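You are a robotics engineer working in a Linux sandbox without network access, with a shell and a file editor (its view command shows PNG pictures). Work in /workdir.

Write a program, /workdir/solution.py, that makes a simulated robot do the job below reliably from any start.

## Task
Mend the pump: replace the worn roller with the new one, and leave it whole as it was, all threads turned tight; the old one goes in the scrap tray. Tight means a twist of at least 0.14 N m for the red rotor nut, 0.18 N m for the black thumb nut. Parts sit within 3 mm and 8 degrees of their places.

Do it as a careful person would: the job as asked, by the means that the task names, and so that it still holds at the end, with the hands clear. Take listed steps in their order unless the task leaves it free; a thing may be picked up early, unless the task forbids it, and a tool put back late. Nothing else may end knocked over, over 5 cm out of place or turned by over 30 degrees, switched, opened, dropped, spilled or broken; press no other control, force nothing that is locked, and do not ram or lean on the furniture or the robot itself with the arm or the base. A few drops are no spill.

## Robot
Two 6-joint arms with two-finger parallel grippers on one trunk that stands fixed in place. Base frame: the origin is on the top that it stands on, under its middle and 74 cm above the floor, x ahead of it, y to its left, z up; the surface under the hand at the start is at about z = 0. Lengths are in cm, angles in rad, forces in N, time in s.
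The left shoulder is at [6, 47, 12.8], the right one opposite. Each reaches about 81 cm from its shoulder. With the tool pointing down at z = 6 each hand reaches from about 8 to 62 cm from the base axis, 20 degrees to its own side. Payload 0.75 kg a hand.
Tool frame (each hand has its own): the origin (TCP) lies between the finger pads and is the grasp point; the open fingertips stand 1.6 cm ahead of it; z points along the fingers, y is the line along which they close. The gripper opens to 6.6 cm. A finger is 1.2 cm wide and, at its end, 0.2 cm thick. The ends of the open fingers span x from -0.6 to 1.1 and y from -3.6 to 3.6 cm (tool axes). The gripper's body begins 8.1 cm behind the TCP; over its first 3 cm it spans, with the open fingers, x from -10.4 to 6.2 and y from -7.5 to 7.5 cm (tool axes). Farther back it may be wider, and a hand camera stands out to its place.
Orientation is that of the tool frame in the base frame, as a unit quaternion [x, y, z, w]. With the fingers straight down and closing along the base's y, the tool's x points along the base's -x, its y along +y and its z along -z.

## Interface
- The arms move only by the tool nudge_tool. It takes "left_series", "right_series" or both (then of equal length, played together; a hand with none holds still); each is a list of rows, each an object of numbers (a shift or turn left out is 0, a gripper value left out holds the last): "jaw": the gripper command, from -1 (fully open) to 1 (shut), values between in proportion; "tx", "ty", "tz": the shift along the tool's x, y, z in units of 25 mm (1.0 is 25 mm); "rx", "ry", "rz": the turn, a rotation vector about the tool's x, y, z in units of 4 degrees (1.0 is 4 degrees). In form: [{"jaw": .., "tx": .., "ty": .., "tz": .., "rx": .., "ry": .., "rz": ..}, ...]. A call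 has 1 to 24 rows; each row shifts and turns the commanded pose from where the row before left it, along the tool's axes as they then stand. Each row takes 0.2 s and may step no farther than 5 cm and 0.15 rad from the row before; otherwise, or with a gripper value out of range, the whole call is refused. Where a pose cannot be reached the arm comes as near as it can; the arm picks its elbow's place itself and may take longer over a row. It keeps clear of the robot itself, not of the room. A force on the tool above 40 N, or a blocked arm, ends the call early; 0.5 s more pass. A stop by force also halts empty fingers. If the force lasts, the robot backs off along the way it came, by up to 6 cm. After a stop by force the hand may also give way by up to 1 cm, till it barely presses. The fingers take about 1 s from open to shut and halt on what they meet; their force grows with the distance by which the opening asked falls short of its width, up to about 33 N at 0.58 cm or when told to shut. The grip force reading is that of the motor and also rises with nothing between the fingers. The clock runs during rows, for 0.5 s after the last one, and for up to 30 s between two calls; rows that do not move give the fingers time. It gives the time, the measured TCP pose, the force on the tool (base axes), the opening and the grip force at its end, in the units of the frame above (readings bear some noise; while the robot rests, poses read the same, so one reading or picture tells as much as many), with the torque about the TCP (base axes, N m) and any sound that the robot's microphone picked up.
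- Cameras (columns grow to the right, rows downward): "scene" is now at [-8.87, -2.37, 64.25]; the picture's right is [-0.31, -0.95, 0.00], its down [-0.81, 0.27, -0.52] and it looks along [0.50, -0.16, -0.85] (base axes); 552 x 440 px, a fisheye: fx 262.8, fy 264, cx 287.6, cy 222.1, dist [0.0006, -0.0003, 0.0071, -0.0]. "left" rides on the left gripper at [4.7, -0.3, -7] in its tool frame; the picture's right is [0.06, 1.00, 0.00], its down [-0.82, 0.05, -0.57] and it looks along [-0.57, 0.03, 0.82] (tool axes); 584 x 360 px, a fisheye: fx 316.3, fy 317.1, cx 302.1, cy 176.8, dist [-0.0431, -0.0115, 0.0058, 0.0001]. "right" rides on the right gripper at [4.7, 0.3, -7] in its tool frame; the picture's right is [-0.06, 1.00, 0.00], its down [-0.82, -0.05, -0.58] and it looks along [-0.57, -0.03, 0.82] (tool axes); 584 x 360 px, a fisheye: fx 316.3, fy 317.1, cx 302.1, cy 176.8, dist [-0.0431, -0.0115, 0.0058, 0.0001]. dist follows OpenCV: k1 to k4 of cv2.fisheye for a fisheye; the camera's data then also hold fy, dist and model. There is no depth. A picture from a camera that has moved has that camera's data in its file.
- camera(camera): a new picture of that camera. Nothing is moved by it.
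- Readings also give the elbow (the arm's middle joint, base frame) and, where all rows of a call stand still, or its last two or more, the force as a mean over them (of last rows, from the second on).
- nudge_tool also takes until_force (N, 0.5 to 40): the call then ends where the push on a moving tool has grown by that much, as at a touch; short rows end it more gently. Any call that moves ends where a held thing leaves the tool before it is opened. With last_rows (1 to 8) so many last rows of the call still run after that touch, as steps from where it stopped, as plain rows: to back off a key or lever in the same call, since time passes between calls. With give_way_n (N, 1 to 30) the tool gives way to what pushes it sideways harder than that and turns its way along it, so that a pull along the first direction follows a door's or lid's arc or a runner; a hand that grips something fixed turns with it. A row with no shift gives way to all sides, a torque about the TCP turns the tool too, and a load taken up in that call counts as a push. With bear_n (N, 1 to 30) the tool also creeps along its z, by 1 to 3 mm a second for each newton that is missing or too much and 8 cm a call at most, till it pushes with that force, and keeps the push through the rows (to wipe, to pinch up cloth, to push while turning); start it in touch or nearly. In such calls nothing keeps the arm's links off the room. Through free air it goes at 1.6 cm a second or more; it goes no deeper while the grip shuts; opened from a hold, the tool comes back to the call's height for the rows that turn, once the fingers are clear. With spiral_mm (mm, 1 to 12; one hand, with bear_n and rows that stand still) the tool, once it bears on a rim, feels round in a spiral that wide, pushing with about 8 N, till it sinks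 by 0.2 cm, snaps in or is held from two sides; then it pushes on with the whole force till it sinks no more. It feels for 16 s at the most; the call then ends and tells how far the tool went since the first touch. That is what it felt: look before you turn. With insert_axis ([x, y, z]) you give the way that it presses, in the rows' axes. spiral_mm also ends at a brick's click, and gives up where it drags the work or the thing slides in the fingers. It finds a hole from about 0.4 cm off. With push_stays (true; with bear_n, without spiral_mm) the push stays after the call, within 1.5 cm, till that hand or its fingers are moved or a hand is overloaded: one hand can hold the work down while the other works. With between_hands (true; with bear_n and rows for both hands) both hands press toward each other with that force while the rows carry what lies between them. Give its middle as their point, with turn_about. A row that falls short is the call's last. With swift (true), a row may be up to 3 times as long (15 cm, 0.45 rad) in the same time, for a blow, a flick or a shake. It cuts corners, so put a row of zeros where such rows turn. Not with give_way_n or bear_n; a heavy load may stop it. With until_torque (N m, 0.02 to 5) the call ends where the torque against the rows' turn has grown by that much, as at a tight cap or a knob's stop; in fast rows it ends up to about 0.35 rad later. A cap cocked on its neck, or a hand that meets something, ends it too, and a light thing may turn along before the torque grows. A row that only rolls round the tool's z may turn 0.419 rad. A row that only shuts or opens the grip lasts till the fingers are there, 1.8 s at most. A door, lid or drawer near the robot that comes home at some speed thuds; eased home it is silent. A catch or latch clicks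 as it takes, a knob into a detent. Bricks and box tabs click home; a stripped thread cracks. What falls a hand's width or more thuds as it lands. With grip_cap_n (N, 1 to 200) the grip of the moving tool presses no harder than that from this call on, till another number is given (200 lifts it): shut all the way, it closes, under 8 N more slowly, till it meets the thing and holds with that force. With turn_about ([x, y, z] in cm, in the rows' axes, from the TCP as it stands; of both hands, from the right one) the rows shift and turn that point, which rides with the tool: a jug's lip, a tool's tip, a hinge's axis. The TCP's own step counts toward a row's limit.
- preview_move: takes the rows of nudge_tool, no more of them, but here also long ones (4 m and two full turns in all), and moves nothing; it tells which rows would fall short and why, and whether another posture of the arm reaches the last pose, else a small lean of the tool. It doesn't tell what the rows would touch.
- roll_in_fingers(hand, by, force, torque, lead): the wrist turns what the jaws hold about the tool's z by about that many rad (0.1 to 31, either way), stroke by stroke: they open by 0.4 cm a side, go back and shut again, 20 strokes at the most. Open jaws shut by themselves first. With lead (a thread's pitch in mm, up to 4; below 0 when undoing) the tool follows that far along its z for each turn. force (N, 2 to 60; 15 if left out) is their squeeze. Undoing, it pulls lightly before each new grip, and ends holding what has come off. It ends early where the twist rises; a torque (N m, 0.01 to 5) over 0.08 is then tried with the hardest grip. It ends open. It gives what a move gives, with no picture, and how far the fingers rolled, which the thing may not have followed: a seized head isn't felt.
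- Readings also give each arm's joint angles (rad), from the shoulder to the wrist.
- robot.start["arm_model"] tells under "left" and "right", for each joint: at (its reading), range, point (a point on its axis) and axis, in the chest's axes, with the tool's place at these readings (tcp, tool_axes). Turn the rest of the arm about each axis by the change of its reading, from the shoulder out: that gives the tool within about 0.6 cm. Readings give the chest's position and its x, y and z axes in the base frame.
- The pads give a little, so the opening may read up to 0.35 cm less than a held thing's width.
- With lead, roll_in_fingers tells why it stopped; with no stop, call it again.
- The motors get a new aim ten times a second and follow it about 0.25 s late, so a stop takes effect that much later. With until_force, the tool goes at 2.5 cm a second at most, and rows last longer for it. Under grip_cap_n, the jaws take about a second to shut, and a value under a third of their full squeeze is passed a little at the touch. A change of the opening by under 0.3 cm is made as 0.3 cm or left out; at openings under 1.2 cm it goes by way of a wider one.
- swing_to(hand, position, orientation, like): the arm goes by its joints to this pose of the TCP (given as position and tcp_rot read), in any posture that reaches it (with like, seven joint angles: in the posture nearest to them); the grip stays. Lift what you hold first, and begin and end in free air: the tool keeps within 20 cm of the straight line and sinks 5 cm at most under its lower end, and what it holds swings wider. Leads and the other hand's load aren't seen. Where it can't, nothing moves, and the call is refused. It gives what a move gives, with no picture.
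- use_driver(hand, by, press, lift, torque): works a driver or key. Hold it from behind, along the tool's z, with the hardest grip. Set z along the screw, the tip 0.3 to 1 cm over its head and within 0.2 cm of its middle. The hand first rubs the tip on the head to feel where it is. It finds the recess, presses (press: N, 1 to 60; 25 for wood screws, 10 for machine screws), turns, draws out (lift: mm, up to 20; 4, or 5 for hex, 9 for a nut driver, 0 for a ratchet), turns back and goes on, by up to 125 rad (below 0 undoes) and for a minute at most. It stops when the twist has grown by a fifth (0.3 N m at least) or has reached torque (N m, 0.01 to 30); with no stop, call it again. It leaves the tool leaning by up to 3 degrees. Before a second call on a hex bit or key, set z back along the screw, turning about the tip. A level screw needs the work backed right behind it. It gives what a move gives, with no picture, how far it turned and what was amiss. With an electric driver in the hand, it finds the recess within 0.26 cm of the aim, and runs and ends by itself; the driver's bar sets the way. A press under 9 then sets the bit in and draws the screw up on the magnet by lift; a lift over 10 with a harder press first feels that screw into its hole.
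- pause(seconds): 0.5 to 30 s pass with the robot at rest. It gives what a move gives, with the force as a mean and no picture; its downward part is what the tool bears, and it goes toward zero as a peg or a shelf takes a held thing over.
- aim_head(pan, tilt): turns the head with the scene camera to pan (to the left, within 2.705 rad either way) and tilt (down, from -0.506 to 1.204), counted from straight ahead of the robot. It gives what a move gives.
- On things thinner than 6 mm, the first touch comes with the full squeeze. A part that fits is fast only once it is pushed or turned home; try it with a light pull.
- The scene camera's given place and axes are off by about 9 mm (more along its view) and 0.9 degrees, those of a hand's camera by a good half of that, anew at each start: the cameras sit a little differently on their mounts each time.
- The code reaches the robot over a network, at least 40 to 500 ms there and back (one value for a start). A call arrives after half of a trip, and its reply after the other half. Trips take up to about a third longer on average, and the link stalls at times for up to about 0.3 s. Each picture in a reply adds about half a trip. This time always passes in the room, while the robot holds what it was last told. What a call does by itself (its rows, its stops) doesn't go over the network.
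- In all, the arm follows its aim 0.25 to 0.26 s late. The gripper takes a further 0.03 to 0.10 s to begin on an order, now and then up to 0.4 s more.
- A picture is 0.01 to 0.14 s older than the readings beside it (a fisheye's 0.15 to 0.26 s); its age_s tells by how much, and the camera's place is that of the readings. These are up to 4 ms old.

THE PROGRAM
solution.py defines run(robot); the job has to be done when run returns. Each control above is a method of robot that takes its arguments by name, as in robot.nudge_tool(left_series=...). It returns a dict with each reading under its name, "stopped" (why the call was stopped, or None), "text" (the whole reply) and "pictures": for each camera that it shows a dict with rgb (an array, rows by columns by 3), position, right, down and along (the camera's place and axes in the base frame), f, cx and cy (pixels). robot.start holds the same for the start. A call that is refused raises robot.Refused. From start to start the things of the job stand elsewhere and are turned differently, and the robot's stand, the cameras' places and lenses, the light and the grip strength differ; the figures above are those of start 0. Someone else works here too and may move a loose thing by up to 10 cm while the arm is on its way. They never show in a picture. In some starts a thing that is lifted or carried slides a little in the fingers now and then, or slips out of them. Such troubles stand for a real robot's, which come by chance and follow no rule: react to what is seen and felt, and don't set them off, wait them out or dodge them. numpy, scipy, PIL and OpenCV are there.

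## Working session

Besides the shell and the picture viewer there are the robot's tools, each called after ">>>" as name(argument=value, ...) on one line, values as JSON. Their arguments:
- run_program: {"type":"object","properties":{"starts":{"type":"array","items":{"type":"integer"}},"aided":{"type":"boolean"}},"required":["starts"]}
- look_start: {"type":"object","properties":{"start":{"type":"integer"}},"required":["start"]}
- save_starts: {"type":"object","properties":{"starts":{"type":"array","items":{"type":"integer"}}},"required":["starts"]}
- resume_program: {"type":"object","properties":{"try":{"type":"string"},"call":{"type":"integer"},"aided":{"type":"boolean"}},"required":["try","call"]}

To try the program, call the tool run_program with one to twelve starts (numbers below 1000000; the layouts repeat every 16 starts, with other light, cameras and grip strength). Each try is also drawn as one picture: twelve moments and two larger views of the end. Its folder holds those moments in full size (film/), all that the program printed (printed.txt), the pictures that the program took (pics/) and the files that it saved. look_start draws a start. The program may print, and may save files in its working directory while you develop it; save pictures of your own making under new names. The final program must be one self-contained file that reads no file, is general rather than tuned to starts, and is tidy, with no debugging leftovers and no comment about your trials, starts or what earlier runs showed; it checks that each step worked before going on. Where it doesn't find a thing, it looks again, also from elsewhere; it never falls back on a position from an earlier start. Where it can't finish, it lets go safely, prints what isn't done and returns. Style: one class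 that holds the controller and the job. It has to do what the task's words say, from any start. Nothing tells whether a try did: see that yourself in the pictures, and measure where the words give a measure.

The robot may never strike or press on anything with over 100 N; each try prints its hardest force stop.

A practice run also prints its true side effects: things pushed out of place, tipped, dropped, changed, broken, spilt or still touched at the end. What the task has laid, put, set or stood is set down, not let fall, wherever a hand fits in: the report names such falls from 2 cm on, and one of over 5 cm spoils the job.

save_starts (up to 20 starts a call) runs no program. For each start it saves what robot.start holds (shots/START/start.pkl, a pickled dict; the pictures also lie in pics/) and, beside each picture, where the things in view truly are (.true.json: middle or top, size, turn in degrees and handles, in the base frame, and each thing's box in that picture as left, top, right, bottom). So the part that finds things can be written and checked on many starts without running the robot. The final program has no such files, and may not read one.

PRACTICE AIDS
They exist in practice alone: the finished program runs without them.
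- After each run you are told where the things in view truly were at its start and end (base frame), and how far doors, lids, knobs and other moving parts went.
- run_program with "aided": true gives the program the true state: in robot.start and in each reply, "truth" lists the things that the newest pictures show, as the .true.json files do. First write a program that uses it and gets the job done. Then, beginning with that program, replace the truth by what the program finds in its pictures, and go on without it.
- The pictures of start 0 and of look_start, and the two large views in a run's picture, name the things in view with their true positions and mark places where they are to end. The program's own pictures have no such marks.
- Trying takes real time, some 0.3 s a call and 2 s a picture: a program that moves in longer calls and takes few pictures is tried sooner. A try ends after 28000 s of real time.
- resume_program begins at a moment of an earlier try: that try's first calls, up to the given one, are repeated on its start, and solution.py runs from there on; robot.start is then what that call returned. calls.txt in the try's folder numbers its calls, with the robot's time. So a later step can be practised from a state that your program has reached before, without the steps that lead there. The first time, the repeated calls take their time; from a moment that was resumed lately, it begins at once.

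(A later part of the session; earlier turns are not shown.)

```bash
cd /workdir; sed -n 1330,1770p final.py
```

```text
            roomy = np.flatnonzero(handy & (room > 1.3))
            options += [(costs[index] + 3 * abs(yaw), *spots[index], yaw) for index in roomy]
        angle = askew(self.arms[hand].grasp)
        tips = [*(TIPS if len(part.tips) and angle > 0.55 else [0]), *([angle, -angle] if self.setbacks > 2 else [])]
        for _, x, y, yaw in sorted(options)[::3][:60]:
            placings = self.placings(hand, pose([x, y, 0], UP * yaw), bool(part.period), tips)
            goal = self.choose(placings, self.room_for(part))[1]
            if goal is not None and self.clearance(goal, self.room_for(part)) > 1.0:
                return goal
        raise RuntimeError(f"there is no room for the {part.name}")

    # ------------------------------------------------------------ taking and putting down

    def room_for(self, part):
        """The opening with which the fingers pass round a part."""
        return min(part.width + 1.3, FULL_OPENING)

    def holder(self, part):
        return next((hand for hand in HANDS if self.arms[hand].holds == part.name), None)

    def grip(self, hand, part):
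        if abs(self.set_jaw(hand, 0, grip_cap_n=200) - part.width) > 0.4:
            self.set_jaw(hand, self.room_for(part))
            raise RuntimeError(f"the fingers missed the {part.name}")

    def take(self, hand, part):
        """Notes that the hand holds the part; a round part's y axis is taken along the tool's."""
        arm, grasp = self.arms[hand], inv(self.tool(hand)) @ part.place
        arm.grasp = grasp if part.period else rolled(grasp, yaw_of(inv(grasp)))
        arm.holds, arm.unsure, part.state = part.name, False, "held"

    def let_go(self, hand, state, keep_shut=False):
        arm = self.arms[hand]
        part = self.parts[arm.holds]
        part.state, part.place, arm.holds = state, self.tool(hand) @ arm.grasp, None
        if not keep_shut:
            self.ease(hand)
            self.set_jaw(hand, min(part.width + 1.0, FULL_OPENING))

    def pick_up(self, part, hand):
        """Takes a loose part from the bench, with this hand if it can, and tells which hand has it."""
        self.find(part, hand)
        hand, goal = self.choose(self.grasps(part, part.place, hand), self.room_for(part), part)
        if hand is None:
            raise RuntimeError(f"the fingers can't get at the {part.name}")
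        hold, heights = inv(spot_under(part, part.place)) @ goal, (2.5, 0.0)
        if apart(self.tool(hand), goal) > 1.5 or np.linalg.norm(gap(self.tool(hand), goal)[3:]) > 0.25:
            heights = (4.5, *heights)
        for height in heights:
            goal = raised(spot_under(part, part.place) @ hold, height)
            if height > 3:
                self.travel(hand, goal, self.room_for(part))
            else:
                self.move(hand, goal, jaw=self.room_for(part), pace=1.0)
            doubt = 1.0 if height > 3 else 0.4
            spread = scatter(doubt, doubt, 0.3, 0.008, 0.008, 0.04)
            place = self.sight_part(self.picture(hand), part, part.place, spread, int(24 * doubt))
            if place is None and (height or not self.setbacks):
                raise RuntimeError(f"the {part.name} is no longer where it was")
            part.place = part.place if place is None else place
        self.settle(hand, spot_under(part, part.place) @ hold)
        self.grip(hand, part)
        self.take(hand, part)
        self.move(hand, raised(self.tool(hand), 3), pace=1.5)
        self.check_load(self.picture(hand))
        return hand

    def lower(self, hand, goal):
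        """Sets what the hand holds down, where the tool has this pose, and draws the hand up."""
        arm = self.arms[hand]
        place = goal @ arm.grasp
        if not arm.unsure:
            self.check_load(self.picture(hand))
        goal, ground = place @ inv(arm.grasp), lowest(place, corners(self.parts[arm.holds].solids))
        goal = raised(goal, max(ground - lowest(goal, gripper_points(self.opening(hand))), 0))
        self.move(hand, raised(goal, 1.2), pace=1.5)
        for depth in (0.25, 0.6):
            self.move(hand, raised(goal, -depth), pace=0.4)
            if self.tool(hand)[2, 3] < goal[2, 3] + 0.15 or self.reading[hand + "_ft_force"][2] > 12:
                break
        self.let_go(hand, "loose")
        self.move(hand, raised(self.tool(hand), 5), pace=1.5)

    def set_aside(self, part, taker):
        """Puts a held part on the bench, where this hand can take it."""
        hand = self.holder(part)
        goal = self.free_place(hand, taker)
        self.travel(hand, raised(goal, 4))
        self.lower(hand, goal)
        part.place = spot_under(part, part.place)
        part.place[2, 3] = 0.0

    def holds_well(self, hand):
        """Whether the hand holds its part straight and by its middle."""
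        arm = self.arms[hand]
        part = self.parts[arm.holds]
        angle, off = askew(arm.grasp), abs(arm.grasp[0, 3] - part.ahead)
        return not arm.unsure and (angle < 0.1 and off < 0.25 if part.tight else angle < 0.17 and off < 0.7)

    def fetch(self, part, hand):
        """Sees to it that this hand has a good hold of the part."""
        for _ in range(5):
            holder = self.holder(part) or self.pick_up(part, hand)
            if holder == hand and self.holds_well(hand):
                return
            self.set_aside(part, hand)
        raise RuntimeError(f"the {hand} hand gets no good hold of the {part.name}")

    # ------------------------------------------------------------ work on the pump

    def hand_for(self, part):
        return self.nearer_hand(part.seat[:3, 3])

    def yaws_at_pump(self, part):
        return np.array([0.0, np.pi]) if "roller" in part.name else part.yaws

    def reach_for(self, part, hand):
        """Puts the open fingers round a part that is on the pump."""
        options = [(abs(wrapped(yaw)) * 0.5, hand, grasp_at(part, part.seat, yaw)) for yaw in self.yaws_at_pump(part)]
        goal = self.choose(options)[1]
        if goal is None:
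            raise RuntimeError(f"the {hand} arm can't reach the {part.name}")
        self.travel(hand, raised(goal, 4), self.room_for(part))
        view = self.picture(hand)
        self.sight_pump(view)
        place = self.sight_part(view, part, part.place, scatter(0.05, 0.05, 0.3, 0.01, 0.01, 0.01))
        part.place = part.place if place is None else place
        goal = grasp_at(part, raised(part.seat, part.place[2, 3] - part.seat[2, 3]), yaw_of(goal) - heading(part.seat))
        self.trim(hand, raised(goal, self.tool(hand)[2, 3] - goal[2, 3]), within=0.15, tries=3)
        self.move(hand, goal, pace=1.0)
        self.settle(hand, goal)

    def stroke(self, hand, part, way, **options):
        """Winds the open fingers back, grips the nut and turns it by nearly a whole turn."""
        place = np.r_[part.seat[:2, 3], part.place[2, 3] + part.grip]
        if way * self.roll(hand) > 0.3 - ROLL_LIMIT:
            self.twirl(hand, -way * ROLL_LIMIT, part.width + 1.1, place)
            if np.linalg.norm((self.tool(hand)[:3, 3] - place) / [0.25, 0.25, 0.55]) > 1:
                self.settle(hand, pointing_down(place, yaw_of(self.tool(hand))))
                self.ease(hand)
        start = self.roll(hand)
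        reply = self.twirl(hand, way * ROLL_LIMIT, 0, None if way > 0 else place, **options)
        if self.opening(hand) < part.width - 0.5:
            self.set_jaw(hand, self.room_for(part))
            raise RuntimeError(f"the fingers slipped off the {part.name}")
        height = part.place[2, 3] - part.seat[2, 3] - (self.roll(hand) - start) * PITCH / (2 * np.pi)
        part.place = raised(part.seat, np.clip(height, 0, THREAD))
        return reply

    def take_off(self, part):
        """Takes a part off the pump, unscrewing it if it is a nut."""
        hand = self.hand_for(part)
        self.reach_for(part, hand)
        if part.tight:
            turns = (part.seat[2, 3] + THREAD - part.place[2, 3]) / PITCH
            for _ in range(int(np.clip(np.ceil((turns + 0.3) * np.pi / ROLL_LIMIT), 2, 7))):
                self.stroke(hand, part, -1, grip_cap_n=24)
        self.grip(hand, part)
        self.take(hand, part)
        start, place = self.tool(hand), part.place
        try:
            self.move(hand, raised(start, 1.6), pace=0.5)
        finally:
            if self.reading["stopped"] and part.state == "held":
                self.let_go(hand, "fitted")
        if self.check_load(self.picture(hand))[2, 3] < place[2, 3] + 0.5:
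            self.let_go(hand, "fitted")
            raise RuntimeError(f"the {part.name} hasn't come off")
        self.move(hand, raised(start, max(part.entry, 1.0) + 1.2), raised(start, TRAVEL_HEIGHT - start[2, 3]), pace=1.5)

    def seat_of(self, part):
        """Where a part comes to rest when it is put on: a nut on its thread's start."""
        if "roller" in part.name:
            return self.rotor @ rolled(np.eye(4), (self.worn_pin - 2) * np.pi / 2) @ pose([-PIN_CIRCLE, 0, 6.2])
        return self.rotor @ part.seat if part.name == "disc" else raised(part.seat, THREAD if part.tight else 0.0)

    def pose_to_fit(self, part, hand):
        arm, seat = self.arms[hand], self.seat_of(part)
        if part.period:
            options = self.placings(hand, seat, True)
        else:
            wound_back = [self.bearing(hand, seat[:3, 3]) + ROLL_LIMIT - 0.2]
            yaws = wound_back if part.tight else heading(seat) + self.yaws_at_pump(part)
            options = [(index, hand, pose(seat[:3, 3], UP * yaw) @ inv(arm.grasp)) for index, yaw in enumerate(yaws)]
        goal = self.choose(options)[1]
        if goal is None or not self.holds_well(hand):
            arm.unsure = True
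            raise RuntimeError(f"the {hand} hand can't fit the {part.name} as it holds it")
        return goal

    def check_rotor(self, hand, bare=None):
        """Measures how the rotor is turned, from where neither the fingers nor their load hide it."""
        for x in (3.0, 1.5, 4.5):
            view = self.look_from(hand, [x, 0, 16.5], 0.0)
            self.sight_pump(view)
            if self.sight_rotor(view, bare):
                return view
        raise RuntimeError("the rotor isn't to be made out")

    def load_offset(self, part, hand):
        """Measures how far the held part is from its seat."""
        view = self.picture(hand)
        self.check_load(view)
        self.sight_pump(view)
        offset = (self.tool(hand) @ self.arms[hand].grasp - self.seat_of(part))[:3, 3]
        return offset

    def back_off(self, part, hand):
        """Lifts a held part that hasn't gone on, and gives the try up."""
        height = (self.seat_of(part) - self.tool(hand) @ self.arms[hand].grasp)[2, 3] + part.entry + 1.5
        self.move(hand, raised(self.tool(hand), height), pace=0.7)
        raise RuntimeError(f"the {part.name} didn't go on")

    def thread_on(self, part, hand):
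        """Slips a held part over the tip of its pin, and gives the tool's pose with the part all the way down.

        The pictures may be off by more than the part's play, so after a miss it is tried on a ring round the pin.
        """
        self.travel(hand, raised(self.pose_to_fit(part, hand), part.entry + 3.0))
        self.load_offset(part, hand)
        for attempt in range(7):
            aside = rot(UP * (2.4 * attempt + self.setbacks)) @ [min(0.07 * attempt, 0.15), 0, 0]
            self.travel(hand, shifted(self.pose_to_fit(part, hand), aside + UP * (part.entry + 0.7)))
            height = self.load_offset(part, hand)[2]
            goal, hole = shifted(self.pose_to_fit(part, hand), aside), self.arms[hand].grasp[:3, 3]
            self.trim(hand, raised(goal, height), hole, within=0.1 if part.period else 0.05, tries=6)
            goal = shifted(self.tool(hand), apply(goal, hole) - apply(self.tool(hand), hole))
            self.move(hand, raised(goal, part.entry - 1.05), pace=0.25)
            miss = self.load_offset(part, hand)
            if miss[2] < part.entry - 0.16:
                return goal
        self.back_off(part, hand)

    def put_on(self, part, hand):
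        """Puts a held part on the pump and keeps hold of it; a nut gets its first turn while it bears on its stud."""
        if part.name in ("disc", "new roller"):
            self.check_rotor(hand, self.worn_pin if part.name == "new roller" else None)
        goal = self.thread_on(part, hand)
        if part.tight:
            self.twirl(hand, ROLL_LIMIT, 0, self.seat_of(part)[:3, 3] + UP * (self.arms[hand].grasp[2, 3] - 0.4))
            miss = self.load_offset(part, hand)
            if miss[2] < 0.25 and np.linalg.norm(miss[:2]) < 0.5:
                return
        else:
            for depth in (0.4, 1.0):
                self.move(hand, raised(goal, -depth), pace=0.4)
                if self.tool(hand)[2, 3] < goal[2, 3] + (0.25 if depth < 1 else 0.35):
                    return
        self.back_off(part, hand)

    def is_seated(self, part, hand):
        """Draws the open hand up and looks whether a part sits in its place."""
        self.move(hand, raised(self.tool(hand), 4.0), pace=1.5)
        view = self.picture(hand)
        self.sight_pump(view)
        seat = part.seat if part.tight else self.seat_of(part)
        place = self.sight_part(view, part, seat, scatter(0.15, 0.15, 0.3, 0.03, 0.03, 0.03))
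        if place is not None:
            part.place = place
        return place is not None and apart(place, seat) < 0.4 and abs(place[2, 3] - seat[2, 3]) < 0.5

    def turn_rotor_back(self, disc, hand):
        """Turns the rotor, by the disc in the hand, to where it stood at first."""
        for _ in range(3):
            self.load_offset(disc, hand)
            yaw = wrapped(heading(self.tool(hand) @ self.arms[hand].grasp), disc.period)
            self.rotor = pose(turn=UP * yaw)
            if abs(yaw) < 0.025:
                return
            self.move(hand, inv(self.rotor) @ self.tool(hand), pace=0.3)

    def nut_height(self, part, hand):
        """How far the nut between the fingers stands over its seat."""
        place = self.sight_part(self.picture(hand), part, part.place, scatter(0.1, 0.1, 0.2, 0.02, 0.02, 0.01))
        part.place = part.place if place is None else place
        return part.place[2, 3] - part.seat[2, 3]

    def tighten(self, part, hand):
        """Turns a seated nut on in small steps, and tells whether it took well over the twist that it needs."""
        place = part.seat[:3, 3] + UP * part.grip
        self.twirl(hand, self.roll(hand) - np.clip(self.roll(hand) + 1.0, -1.0, 1.0), part.width + 1.1, place)
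        self.settle(hand, pointing_down(place, yaw_of(self.tool(hand))))
        self.ease(hand)
        self.grip(hand, part)
        twists, roll = [0.0], self.roll(hand)
        while len(twists) < 14 and np.mean(twists[-2:]) < 2 * part.tight and apart(self.tool(hand), part.seat) < 0.4:
            roll += 0.16 if twists[-1] < part.tight else 0.08
            self.twirl(hand, min(roll, ROLL_LIMIT), 0)
            twists.append(-self.read_pose(hand)[:3, 2] @ self.reading[hand + "_torque"])
        self.ease(hand)
        self.set_jaw(hand, part.width + 1.1)
        return np.mean(sorted(twists)[-2:]) > 1.6 * part.tight

    def screw_down(self, part, hand):
        """Runs a nut that rests on its thread down, and tightens it."""
        for count in range(13):
            reply = self.stroke(hand, part, 1, grip_cap_n=200, until_torque=0.12)
            if reply["stopped"] or reply[hand + "_torque"][2] > 0.2 or count > 7:
                if self.nut_height(part, hand) < 0.25 and self.tighten(part, hand):
                    return
        raise RuntimeError(f"the {part.name} doesn't get tight")

    # ------------------------------------------------------------ the steps of the job

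    def look_on_pump(self, part):
        """Looks whether a part that has gone astray sits on its pin or lies over it, and notes it if so."""
        hand, seat = self.hand_for(part), self.seat_of(part)
        if part.state != "lost" or part.place is None or apart(part.place, seat) > 4:
            return
        view = self.look_from(hand, seat[:3, 3] + UP * (part.grip + 5), part.yaws[0] if part.period else 0.0)
        self.sight_pump(view)
        fits = [match(view, part.solids, seat, scatter(0.15, 0.15, 0.4, 0.03, 0.03, 0.03), 8)]
        if part.period:
            starts = [raised(seat, height) @ pose(turn=turn) for height in (0.6, 1.2, 1.8)
                      for turn in 0.15 * np.vstack([0 * UP, np.eye(3)[:2], -np.eye(3)[:2]])]
            fits.append(match(view, part.solids, seat, scatter(1, 1, 1, 0.2, 0.2, 0.1), 14, starts))
        place = self.best_fit(view, part, fits)
        if place is not None:
            home = apart(place, seat) < 0.4 and -0.9 < place[2, 3] - seat[2, 3] < 0.4 and tilt(place) < 0.14
            part.state, part.place = "fitted" if home else "loose", place

    def remove(self, part):
        """Takes a part off the pump and puts it on the bench."""
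        self.look_on_pump(part)
        if part.state == "fitted":
            self.take_off(part)
        if part.state != "held":
            self.pick_up(part, self.hand_for(part))
        self.set_aside(part, self.hand_for(part))

    def find_worn_roller(self):
        hand = self.hand_for(self.parts["disc"])
        view = self.look_from(hand, [-1.0 + self.setbacks, 0, 15.5], 0.0)
        self.sight_pump(view)
        if not self.sight_rotor(view, search=True):
            raise RuntimeError("the rollers aren't to be made out")
        rings = np.array([[[*(pin + 0.62 * PINS[k] / PIN_CIRCLE), 8.4] for k in range(4)] for pin in PINS])
        rgb = np.median(sample(view.rgb, pixels_of(view, apply(self.rotor, rings))), axis=1)
        brown = (rgb[:, 0] - rgb[:, 2]) / (rgb.sum(1) + 30)
        if brown.max() < np.median(brown) + 0.08:
            raise RuntimeError("none of the rollers looks worn")
        self.worn_pin = int(np.argmax(brown))
        worn = self.parts["worn roller"]
        worn.seat = worn.place = self.parts["new roller"].seat = self.seat_of(worn)

    def is_over_tray(self, hand):
        """Whether the hand's camera sees the tray's colours all round the place where its middle should be."""
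        masks = self.bench_masks(self.past_load(self.picture(hand)), TRAY_FLOOR)
        near = masks["seen"] & (np.linalg.norm(GRID - self.tray[:2, 3], axis=-1) < 2.8)
        inside = (masks["yellow"] | masks["amber"] | masks["brown"])[near]
        return inside.sum() > max(0.9 * near.sum(), 80)

    def is_in_tray(self, part, hand):
        self.find(part, hand)
        return np.all(np.abs(apply(inv(self.tray) @ part.place, UP * part.middle)) < [*TRAY_HALF, 2.5])

    def scrap(self, part):
        """Sees to it that the worn roller is off its pin and lies in the tray."""
        self.look_on_pump(part)
        if part.state == "fitted":
            self.take_off(part)
        if not any(map(self.sight_tray, self.survey(at_once=not self.setbacks))):
            raise RuntimeError("the scrap tray isn't to be seen")
        hand = self.nearer_hand(self.tray[:3, 3])
        if part.state != "held" and self.is_in_tray(part, hand):
            return
        self.fetch(part, hand)
        goal = self.choose(self.placings(hand, raised(self.tray, TRAY_FLOOR)), part.width + 1.0)[1]
        if goal is None:
            raise RuntimeError("the scrap tray is out of reach")
        self.travel(hand, raised(goal, 7))
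        if not self.is_over_tray(hand):
            raise RuntimeError("the scrap tray is no longer where it was")
        self.lower(hand, goal)
        if not self.is_in_tray(part, hand):
            raise RuntimeError(f"the {part.name} isn't in the tray")

    def refit(self, part):
        """Puts a part on the pump, and screws it tight if it is a nut."""
        hand = self.hand_for(part)
        self.look_on_pump(part)
        if part.state != "fitted":
            self.fetch(part, hand)
            self.put_on(part, hand)
            if part.name == "disc":
                self.turn_rotor_back(part, hand)
            self.let_go(hand, "fitted", keep_shut=bool(part.tight))
        elif part.tight:
            self.reach_for(part, hand)
        if part.tight:
            self.screw_down(part, hand)
        if not self.is_seated(part, hand):
            part.state = part.state if part.tight else "lost"
            raise RuntimeError(f"the {part.name} doesn't sit in its place")

    def clear(self, hand):
        """Puts down what a hand still holds, and draws it back."""
        if self.arms[hand].holds:
            self.set_aside(self.parts[self.arms[hand].holds], hand)
        self.rest(hand)

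    def steps(self):
        *covers, worn, new = self.parts.values()
        steps = [("find the pump", self.find_pump)]
        steps += [(f"calibrate the {hand} arm", self.calibrate, hand) for hand in HANDS[::-1]]
        steps += [(f"take off the {part.name}", self.remove, part) for part in covers]
        steps += [("find the worn roller", self.find_worn_roller), ("scrap the worn roller", self.scrap, worn)]
        steps += [(f"fit the {part.name}", self.refit, part) for part in [new, *covers[::-1]]]
        return steps + [("check the scrap tray", self.scrap, worn)]

    def attempt(self, title, step, *arguments):
        """Tries a step until it works, each time with the fingers free of the pump, and tells whether it did."""
        for self.setbacks in range(TRIES):
            try:
                for hand, arm in self.arms.items():
                    if not arm.holds and self.reading[hand + "_grasp_force"] > 12:
                        self.set_jaw(hand, self.opening(hand) + 1.1)
                step(*arguments)
                return True
            except (RuntimeError, ValueError, self.robot.Refused) as trouble:
                print(f"{title}: {trouble}")
        return False

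    def mend(self):
        steps = self.steps()
        while steps and self.attempt(*steps[0]):
            steps.pop(0)
        for hand in HANDS:
            self.attempt(f"clear the {hand} hand", self.clear, hand)
        print("Not done: " + "; ".join(step[0] for step in steps) if steps else "The pump is mended.")


def run(robot):
    PumpMender(robot).mend()
```

```bash
cd /workdir; cp solution.py dev/solution_e18.py; cp final.py solution.py; cp -r src src_029; awk '/== fit the right thumb nut 0/,/== fit the left thumb nut 0/' runs/029_start61/out.txt | cut -c1-220 | head -120
```

```text
[364] == fit the right thumb nut 0 t 733.1
[364] !! FOOL right thumb nut [  0.1  -16.97] [  0.55 -26.5 ] None
[364]  guess right thumb nut [  0.55 -26.5    0.  ] right
[367]    fallen [] upright 0.98
[367]    part right thumb nut [ -0.25 -17.1    0.05] tilt 0.0 94 0.98 #99
[367]    hold right [-1. -0.  0.] 2.1
[369]    part right thumb nut [ -0.05 -17.05   0.04] tilt 0.1 101 0.97 #100
[371]    part right thumb nut [ -0.05 -17.06   0.04] tilt 0.1 98 0.94 #101
[373]    part right thumb nut [ -0.04 -17.05   0.02] tilt 0.1 89 0.86 #102
[373]    trim right [-1.9 -1.1  0.2] [ 0.3 -0.  -0. ] [  1.6 -13.2  17.4   3.3 -14.3  -5.9]
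[374]    trim right [1.7 1.2 1.5] [ 1.  -1.1  0.1] [  1.6 -15.2  16.4   2.8  -5.5  -3.9]
[375]    trim right [-0.2  0.8  2. ] [ 0.7 -0.4 -0.5] [  1.6 -15.2  14.4  -1.2  -7.5   1.1]
[376]   > nudge_tool right {'grip_cap_n': 200} t 753.0 at [  0.03 -17.17   2.04] F [1.5, 0.9, 5.4] Tz 0.04 w 2.65 32.9 roll 0.867 lead [  4 -15  12   2  -8   0] 
[378]    part right thumb nut [  0.14 -17.02   3.23] tilt 1.1 73 0.9 [0.9 0.9] #103
[378]    grasp [ 0.8  0.3 20.1] [ 0.3 -1.8]
[381]    part right thumb nut [ 0.17 -5.66 15.98] tilt 0.6 73 0.9 [0.9 0.9] #104
[381]    grasp [ 0.8  0.2 20.1] [ 0.3 -1.5]
[381]    learn right 51 0.86 maha 1.8 #104
[381]    local [ 0.1 -0.3  0. ] [-0.1  0.3 -0.1] [-0.04 -0.01  0.03]
[381]    offset [ 2.3  1.6 32.8] [-9.6, -14.7, -6.2]
[383]    part right thumb nut [ 0.15 -5.75 14.  ] tilt 0.7 72 0.89 [0.89 0.88] #105
[383]    grasp [ 0.8  0.2 20.1] [ 0.3 -1.3]
[383]    learn right 55 0.85 maha 0.6 #105
[383]    local [ 0.1  0.2 -0. ] [ 0.1  0.2 -0. ] [-0.02  0.    0.04]
[383]    offset [ 2.1  1.5 13.1] [9.8, 15.7, 3.3]
[383]    trim right [-2.1 -1.5 -0. ] [-0.5  0.2 -0.1] [  4.6 -57.6  13.4  -2.3  -7.5  -0.1]
[384]    trim right [-0.2 -0.   0.3] [-0.1 -0.2 -0.2] [  2.6 -55.6   9.4   5.5   0.7  -0.1]
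[386]    part right thumb nut [ 0.07 -5.73 13.13] tilt 1.5 73 0.9 [0.9  0.91] #106
[386]    grasp [ 0.9  0.2 20.1] [ 0.2 -1.1]
[386]    learn right 50 0.78 maha 0.7 #106
[386]    local [ 0.1  0.1 -0. ] [0.2 0.1 0. ] [-0.01  0.01  0.04]
[386]    offset [1.2 1.9 4.2] [8.6, 12.7, 6.9]
[386]    put [1.2 1.9 4.2] [0. 0. 0.]
[388]    part right thumb nut [ 0.16 -5.73 13.71] tilt 0.2 72 0.89 [0.89 0.89] #107
[388]    grasp [ 0.9  0.1 20.1] [ 0.2 -1. ]
[388]    learn right 55 0.83 maha 0.3 #107
[388]    local [-0.1  0.1  0.1] [ 0.1  0.  -0.1] [0.01 0.01 0.03]
[388]    offset [ 1.8  1.8 10.7] [-9.4, -12.4, -4.6]
[388]    trim right [-2.4 -1.4  0. ] [-0.3  0.1 -0.1] [  5.9 -13.8  -3.7  -1.2  -0.7   3.9]
[389]    trim right [-0.8 -0.5  0.1] [ 0.3 -0.2 -0.1] [  3.9 -17.8   5.3   5.8  -3.7   3.9]
[390]    trim right [ 1.4 -0.1  0.4] [ 0.3 -0.9 -0.2] [  3.9 -18.8   7.3   0.5  -8.4   3.9]
[391]    trim right [ 0.2 -0.9  0.7] [ 0.3 -0.6 -0.1] [  3.9 -20.8   8.3  -5.8  -7.7   3.9]
[392]    trim right [ 0.2 -0.6  0.7] [ 0.4 -0.6 -0.1] [  3.9 -20.8   8.3  -6.7  -2.1   3.9]
[394]    part right thumb nut [ 0.08 -5.66 13.11] tilt 0.7 72 0.89 [0.89 0.88] #108
[394]    grasp [ 0.9  0.1 20.1] [ 0.2 -0.9]
[394]    learn right 49 0.77 maha 0.5 #108
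[394]    local [ 0.1 -0.1  0. ] [ 0.1  0.1 -0.1] [0.   0.01 0.04]
[394]    offset [1.2 2.3 4.3] [6.7, 12.4, 8.3]
[394]    put [1.2 2.3 4.3] [-0.5  0.5  0. ]
[396]    part right thumb nut [ 0.29 -6.05 13.85] tilt 0.6 73 0.9 [0.9 0.9] #109
[396]    grasp [ 0.9  0.1 20.1] [ 0.1 -0.8]
[396]    learn right 55 0.82 maha 0.1 #109
[396]    local [-0.1  0.  -0. ] [ 0.   0.  -0.1] [-0.    0.    0.02]
[396]    offset [ 2.8 -1.5 11.4] [-1.4, 0.2, -4.9]
[396]    trim right [-2.7  0.1  0. ] [-0.5  0.1  0.1] [  2.8 -54.7  -9.7  -4.5   4.3   5.7]
[397]    trim right [-0.6 -0.9 -2.8] [-0.9 -0.3  0.1] [  2.8 -54.7  -2.6   1.8   2.7   5.7]
[398]    trim right [-0.1 -0.1 -3.2] [-0.7 -0.4  0.1] [  2.8 -52.7  -2.6   1.8   3.5   5.7]
[400]    part right thumb nut [ 0.06 -5.88 13.02] tilt 1.7 72 0.89 [0.89 0.89] #110
[400]    grasp [ 0.9  0.1 20. ] [ 0.2 -0.8]
[400]    learn right 52 0.81 maha 0.6 #110
[400]    local [ 0.2  0.1 -0. ] [0.2 0.1 0. ] [-0.01  0.01  0.04]
[400]    offset [1.1 0.1 3.3] [8.1, 11.4, 7.8]
[400]    put [1.1 0.1 3.3] [ 0.1 -1.4  0. ]
[402]    part right thumb nut [ 0.32 -5.7  13.65] tilt 0.2 71 0.88 [0.88 0.88] #111
[402]    grasp [ 1.   0.1 20. ] [ 0.2 -0.8]
[402]    learn right 55 0.79 maha 0.3 #111
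[402]    local [-0.3 -0.1  0.2] [-0.1 -0.  -0.2] [ 0.01 -0.    0.02]
[402]    offset [ 2.9  1.8 10.1] [-8.9, -14.7, -5.1]
[402]    trim right [-2.  -0.6  0. ] [ 0.2 -0.2  0.1] [  6.8 -19.4   8.9  -2.4 -10.5   4.1]
[403]    trim right [-0.7 -0.6  0.2] [ 0.3 -0.3 -0. ] [  4.8 -21.4   9.9   7.5  -4.9   4.1]
[404]    trim right [ 0.2 -0.2  0.4] [ 0.5 -0.6 -0. ] [  4.8 -21.4   9.9   5.6  -3.    4.1]
[406]    part right thumb nut [ 0.1  -5.5  13.13] tilt 0.9 73 0.9 [0.9  0.88] #112
[406]    grasp [ 1.   0.1 20.1] [ 0.1 -0.8]
[406]    learn right 52 0.75 maha 0.3 #112
[406]    local [ 0.2 -0.1 -0. ] [ 0.   0.1 -0.1] [0.   0.   0.02]
[406]    offset [1.5 3.6 4.4] [7.4, 11.5, 11.1]
[406]    put [1.5 3.6 4.4] [0.9 1.2 0. ]
[408]    part right thumb nut [-0.06 -5.98 13.53] tilt 0.2 72 0.89 [0.89 0.89] #113
[408]    grasp [ 1.   0.1 20.1] [ 0.2 -0.8]
[408]    learn right 48 0.81 maha 0.1 #113
[408]    local [-0.1  0.  -0. ] [-0.1  0.1 -0.1] [-0.   -0.01  0.01]
[408]    offset [-0.6 -0.9  8.4] [8.6, 12.2, 2.3]
[408]    trim right [-0.9  0.6  0. ] [ 0.2 -0.1 -0.2] [  4.5 -57.5  12.7  -4.    0.3   8.3]
[409]    trim right [ 2.4  1.6 -0.6] [ 0.5 -0.9 -0.3] [  4.5 -55.5  10.7   3.2 -11.7   8.3]
[410]    trim right [-1.2 -0.9 -0.9] [-0.2  0.1  0.1] [  4.5 -55.5  12.8  -3.5  -7.8   3.3]
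[411]    trim right [ 0.6  0.6 -1.3] [ 0.1 -0.3 -0. ] [  4.5 -54.6  12.8   3.6  -9.    3.3]
[413]    part right thumb nut [-0.04 -5.86 13.  ] tilt 1.1 72 0.89 [0.89 0.89] #114
[413]    grasp [ 1.   0.1 20. ] [ 0.2 -0.7]
[413]    learn right 53 0.87 maha 0.1 #114
[413]    local [ 0.1  0.1 -0.1] [0.1 0.  0. ] [-0.01 -0.    0.02]
[413]    offset [-0.1  0.7  2.9] [2.9, 4.6, 5.4]
[413]    put [-0.1  0.7  2.9] [-1.5 -0.3  0. ]
[415]    part right thumb nut [ 0.47 -5.81 13.56] tilt 0.3 72 0.89 [0.89 0.88] #115
[415]    grasp [ 1.   0.1 20. ] [ 0.2 -0.8]
[415]    learn right 56 0.76 maha 0.2 #115
[415]    local [-0.  -0.   0.2] [ 0.   0.  -0.1] [0.01 0.   0.01]
[415]    offset [4.9 0.7 8.9] [-8.6, -13.7, -5.9]
[415]    trim right [-3.6 -1.5  0. ] [-0.   0.1 -0. ] [  0.9 -19.8   5.8  -3.7  -2.7   5.7]
[416]    trim right [-0.5 -0.4 -0.7] [ 0.2 -0.7  0.2] [  0.9 -21.8   9.8   4.2  -4.   -0.3]
[417]    trim right [ 0.2  0.1 -0.4] [ 0.5 -1.1  0.2] [  0.9 -24.8  14.8   3.3 -10.2  -0.3]
[419]    part right thumb nut [ 0.12 -5.83 13.08] tilt 0.6 72 0.89 [0.89 0.89] #116
[419]    grasp [ 1.   0.2 20. ] [ 0.2 -0.9]
[419]    learn right 54 0.83 maha 0.4 #116
[419]    local [ 0.2  0.1 -0.1] [ 0.2  0.1 -0.1] [0.   0.01 0.03]
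[419]    offset [2.2 0.6 4. ] [4.6, 8.8, 11.5]
[419]    put [2.2 0.6 4. ] [ 1.3 -0.8  0. ]
[421]    part right thumb nut [ 0.18 -5.73 14.3 ] tilt 0.6 75 0.93 [0.93 0.93] #117
[421]    grasp [ 1.   0.2 20. ] [ 0.2 -0.9]
[421]    learn right 53 0.8 maha 0.7 #117
[421]    local [-0.3 -0.3  0.1] [-0.2  0.2 -0.2] [-0.01 -0.02 -0.  ]
[421]    offset [ 1.6  0.8 16.3] [-7.4, -11.8, -5.5]
[421]    trim right [-2.   0.6  0. ] [-0.3  0.2  0.1] [  6.9 -25.8   8.   -4.4 -13.9   3.4]
[422]    trim right [ 1.1 -1.2 -1.2] [-0.6 -0.4 -0. ] [  4.9 -25.8  12.    0.4  -8.5   3.4]
[423]    trim right [0.1 0.4 0.2] [-0.2 -0.1  0.1] [  4.9 -25.8   8.   -1.4  -4.5   3.4]
[425]    part right thumb nut [ 0.01 -5.64 13.15] tilt 1.5 74 0.91 [0.91 0.91] #118
[425]    grasp [ 1.   0.2 20. ] [ 0.2 -0.8]
[425]    learn right 50 0.78 maha 0.1 #118
[425]    local [ 0.1  0.2 -0.1] [ 0.   0.1 -0.1] [-0.    0.    0.02]
[425]    offset [0.5 2.6 4.5] [7.0, 9.1, 13.0]
[425]    put [0.5 2.6 4.5] [-0.4  1.4  0. ]
```

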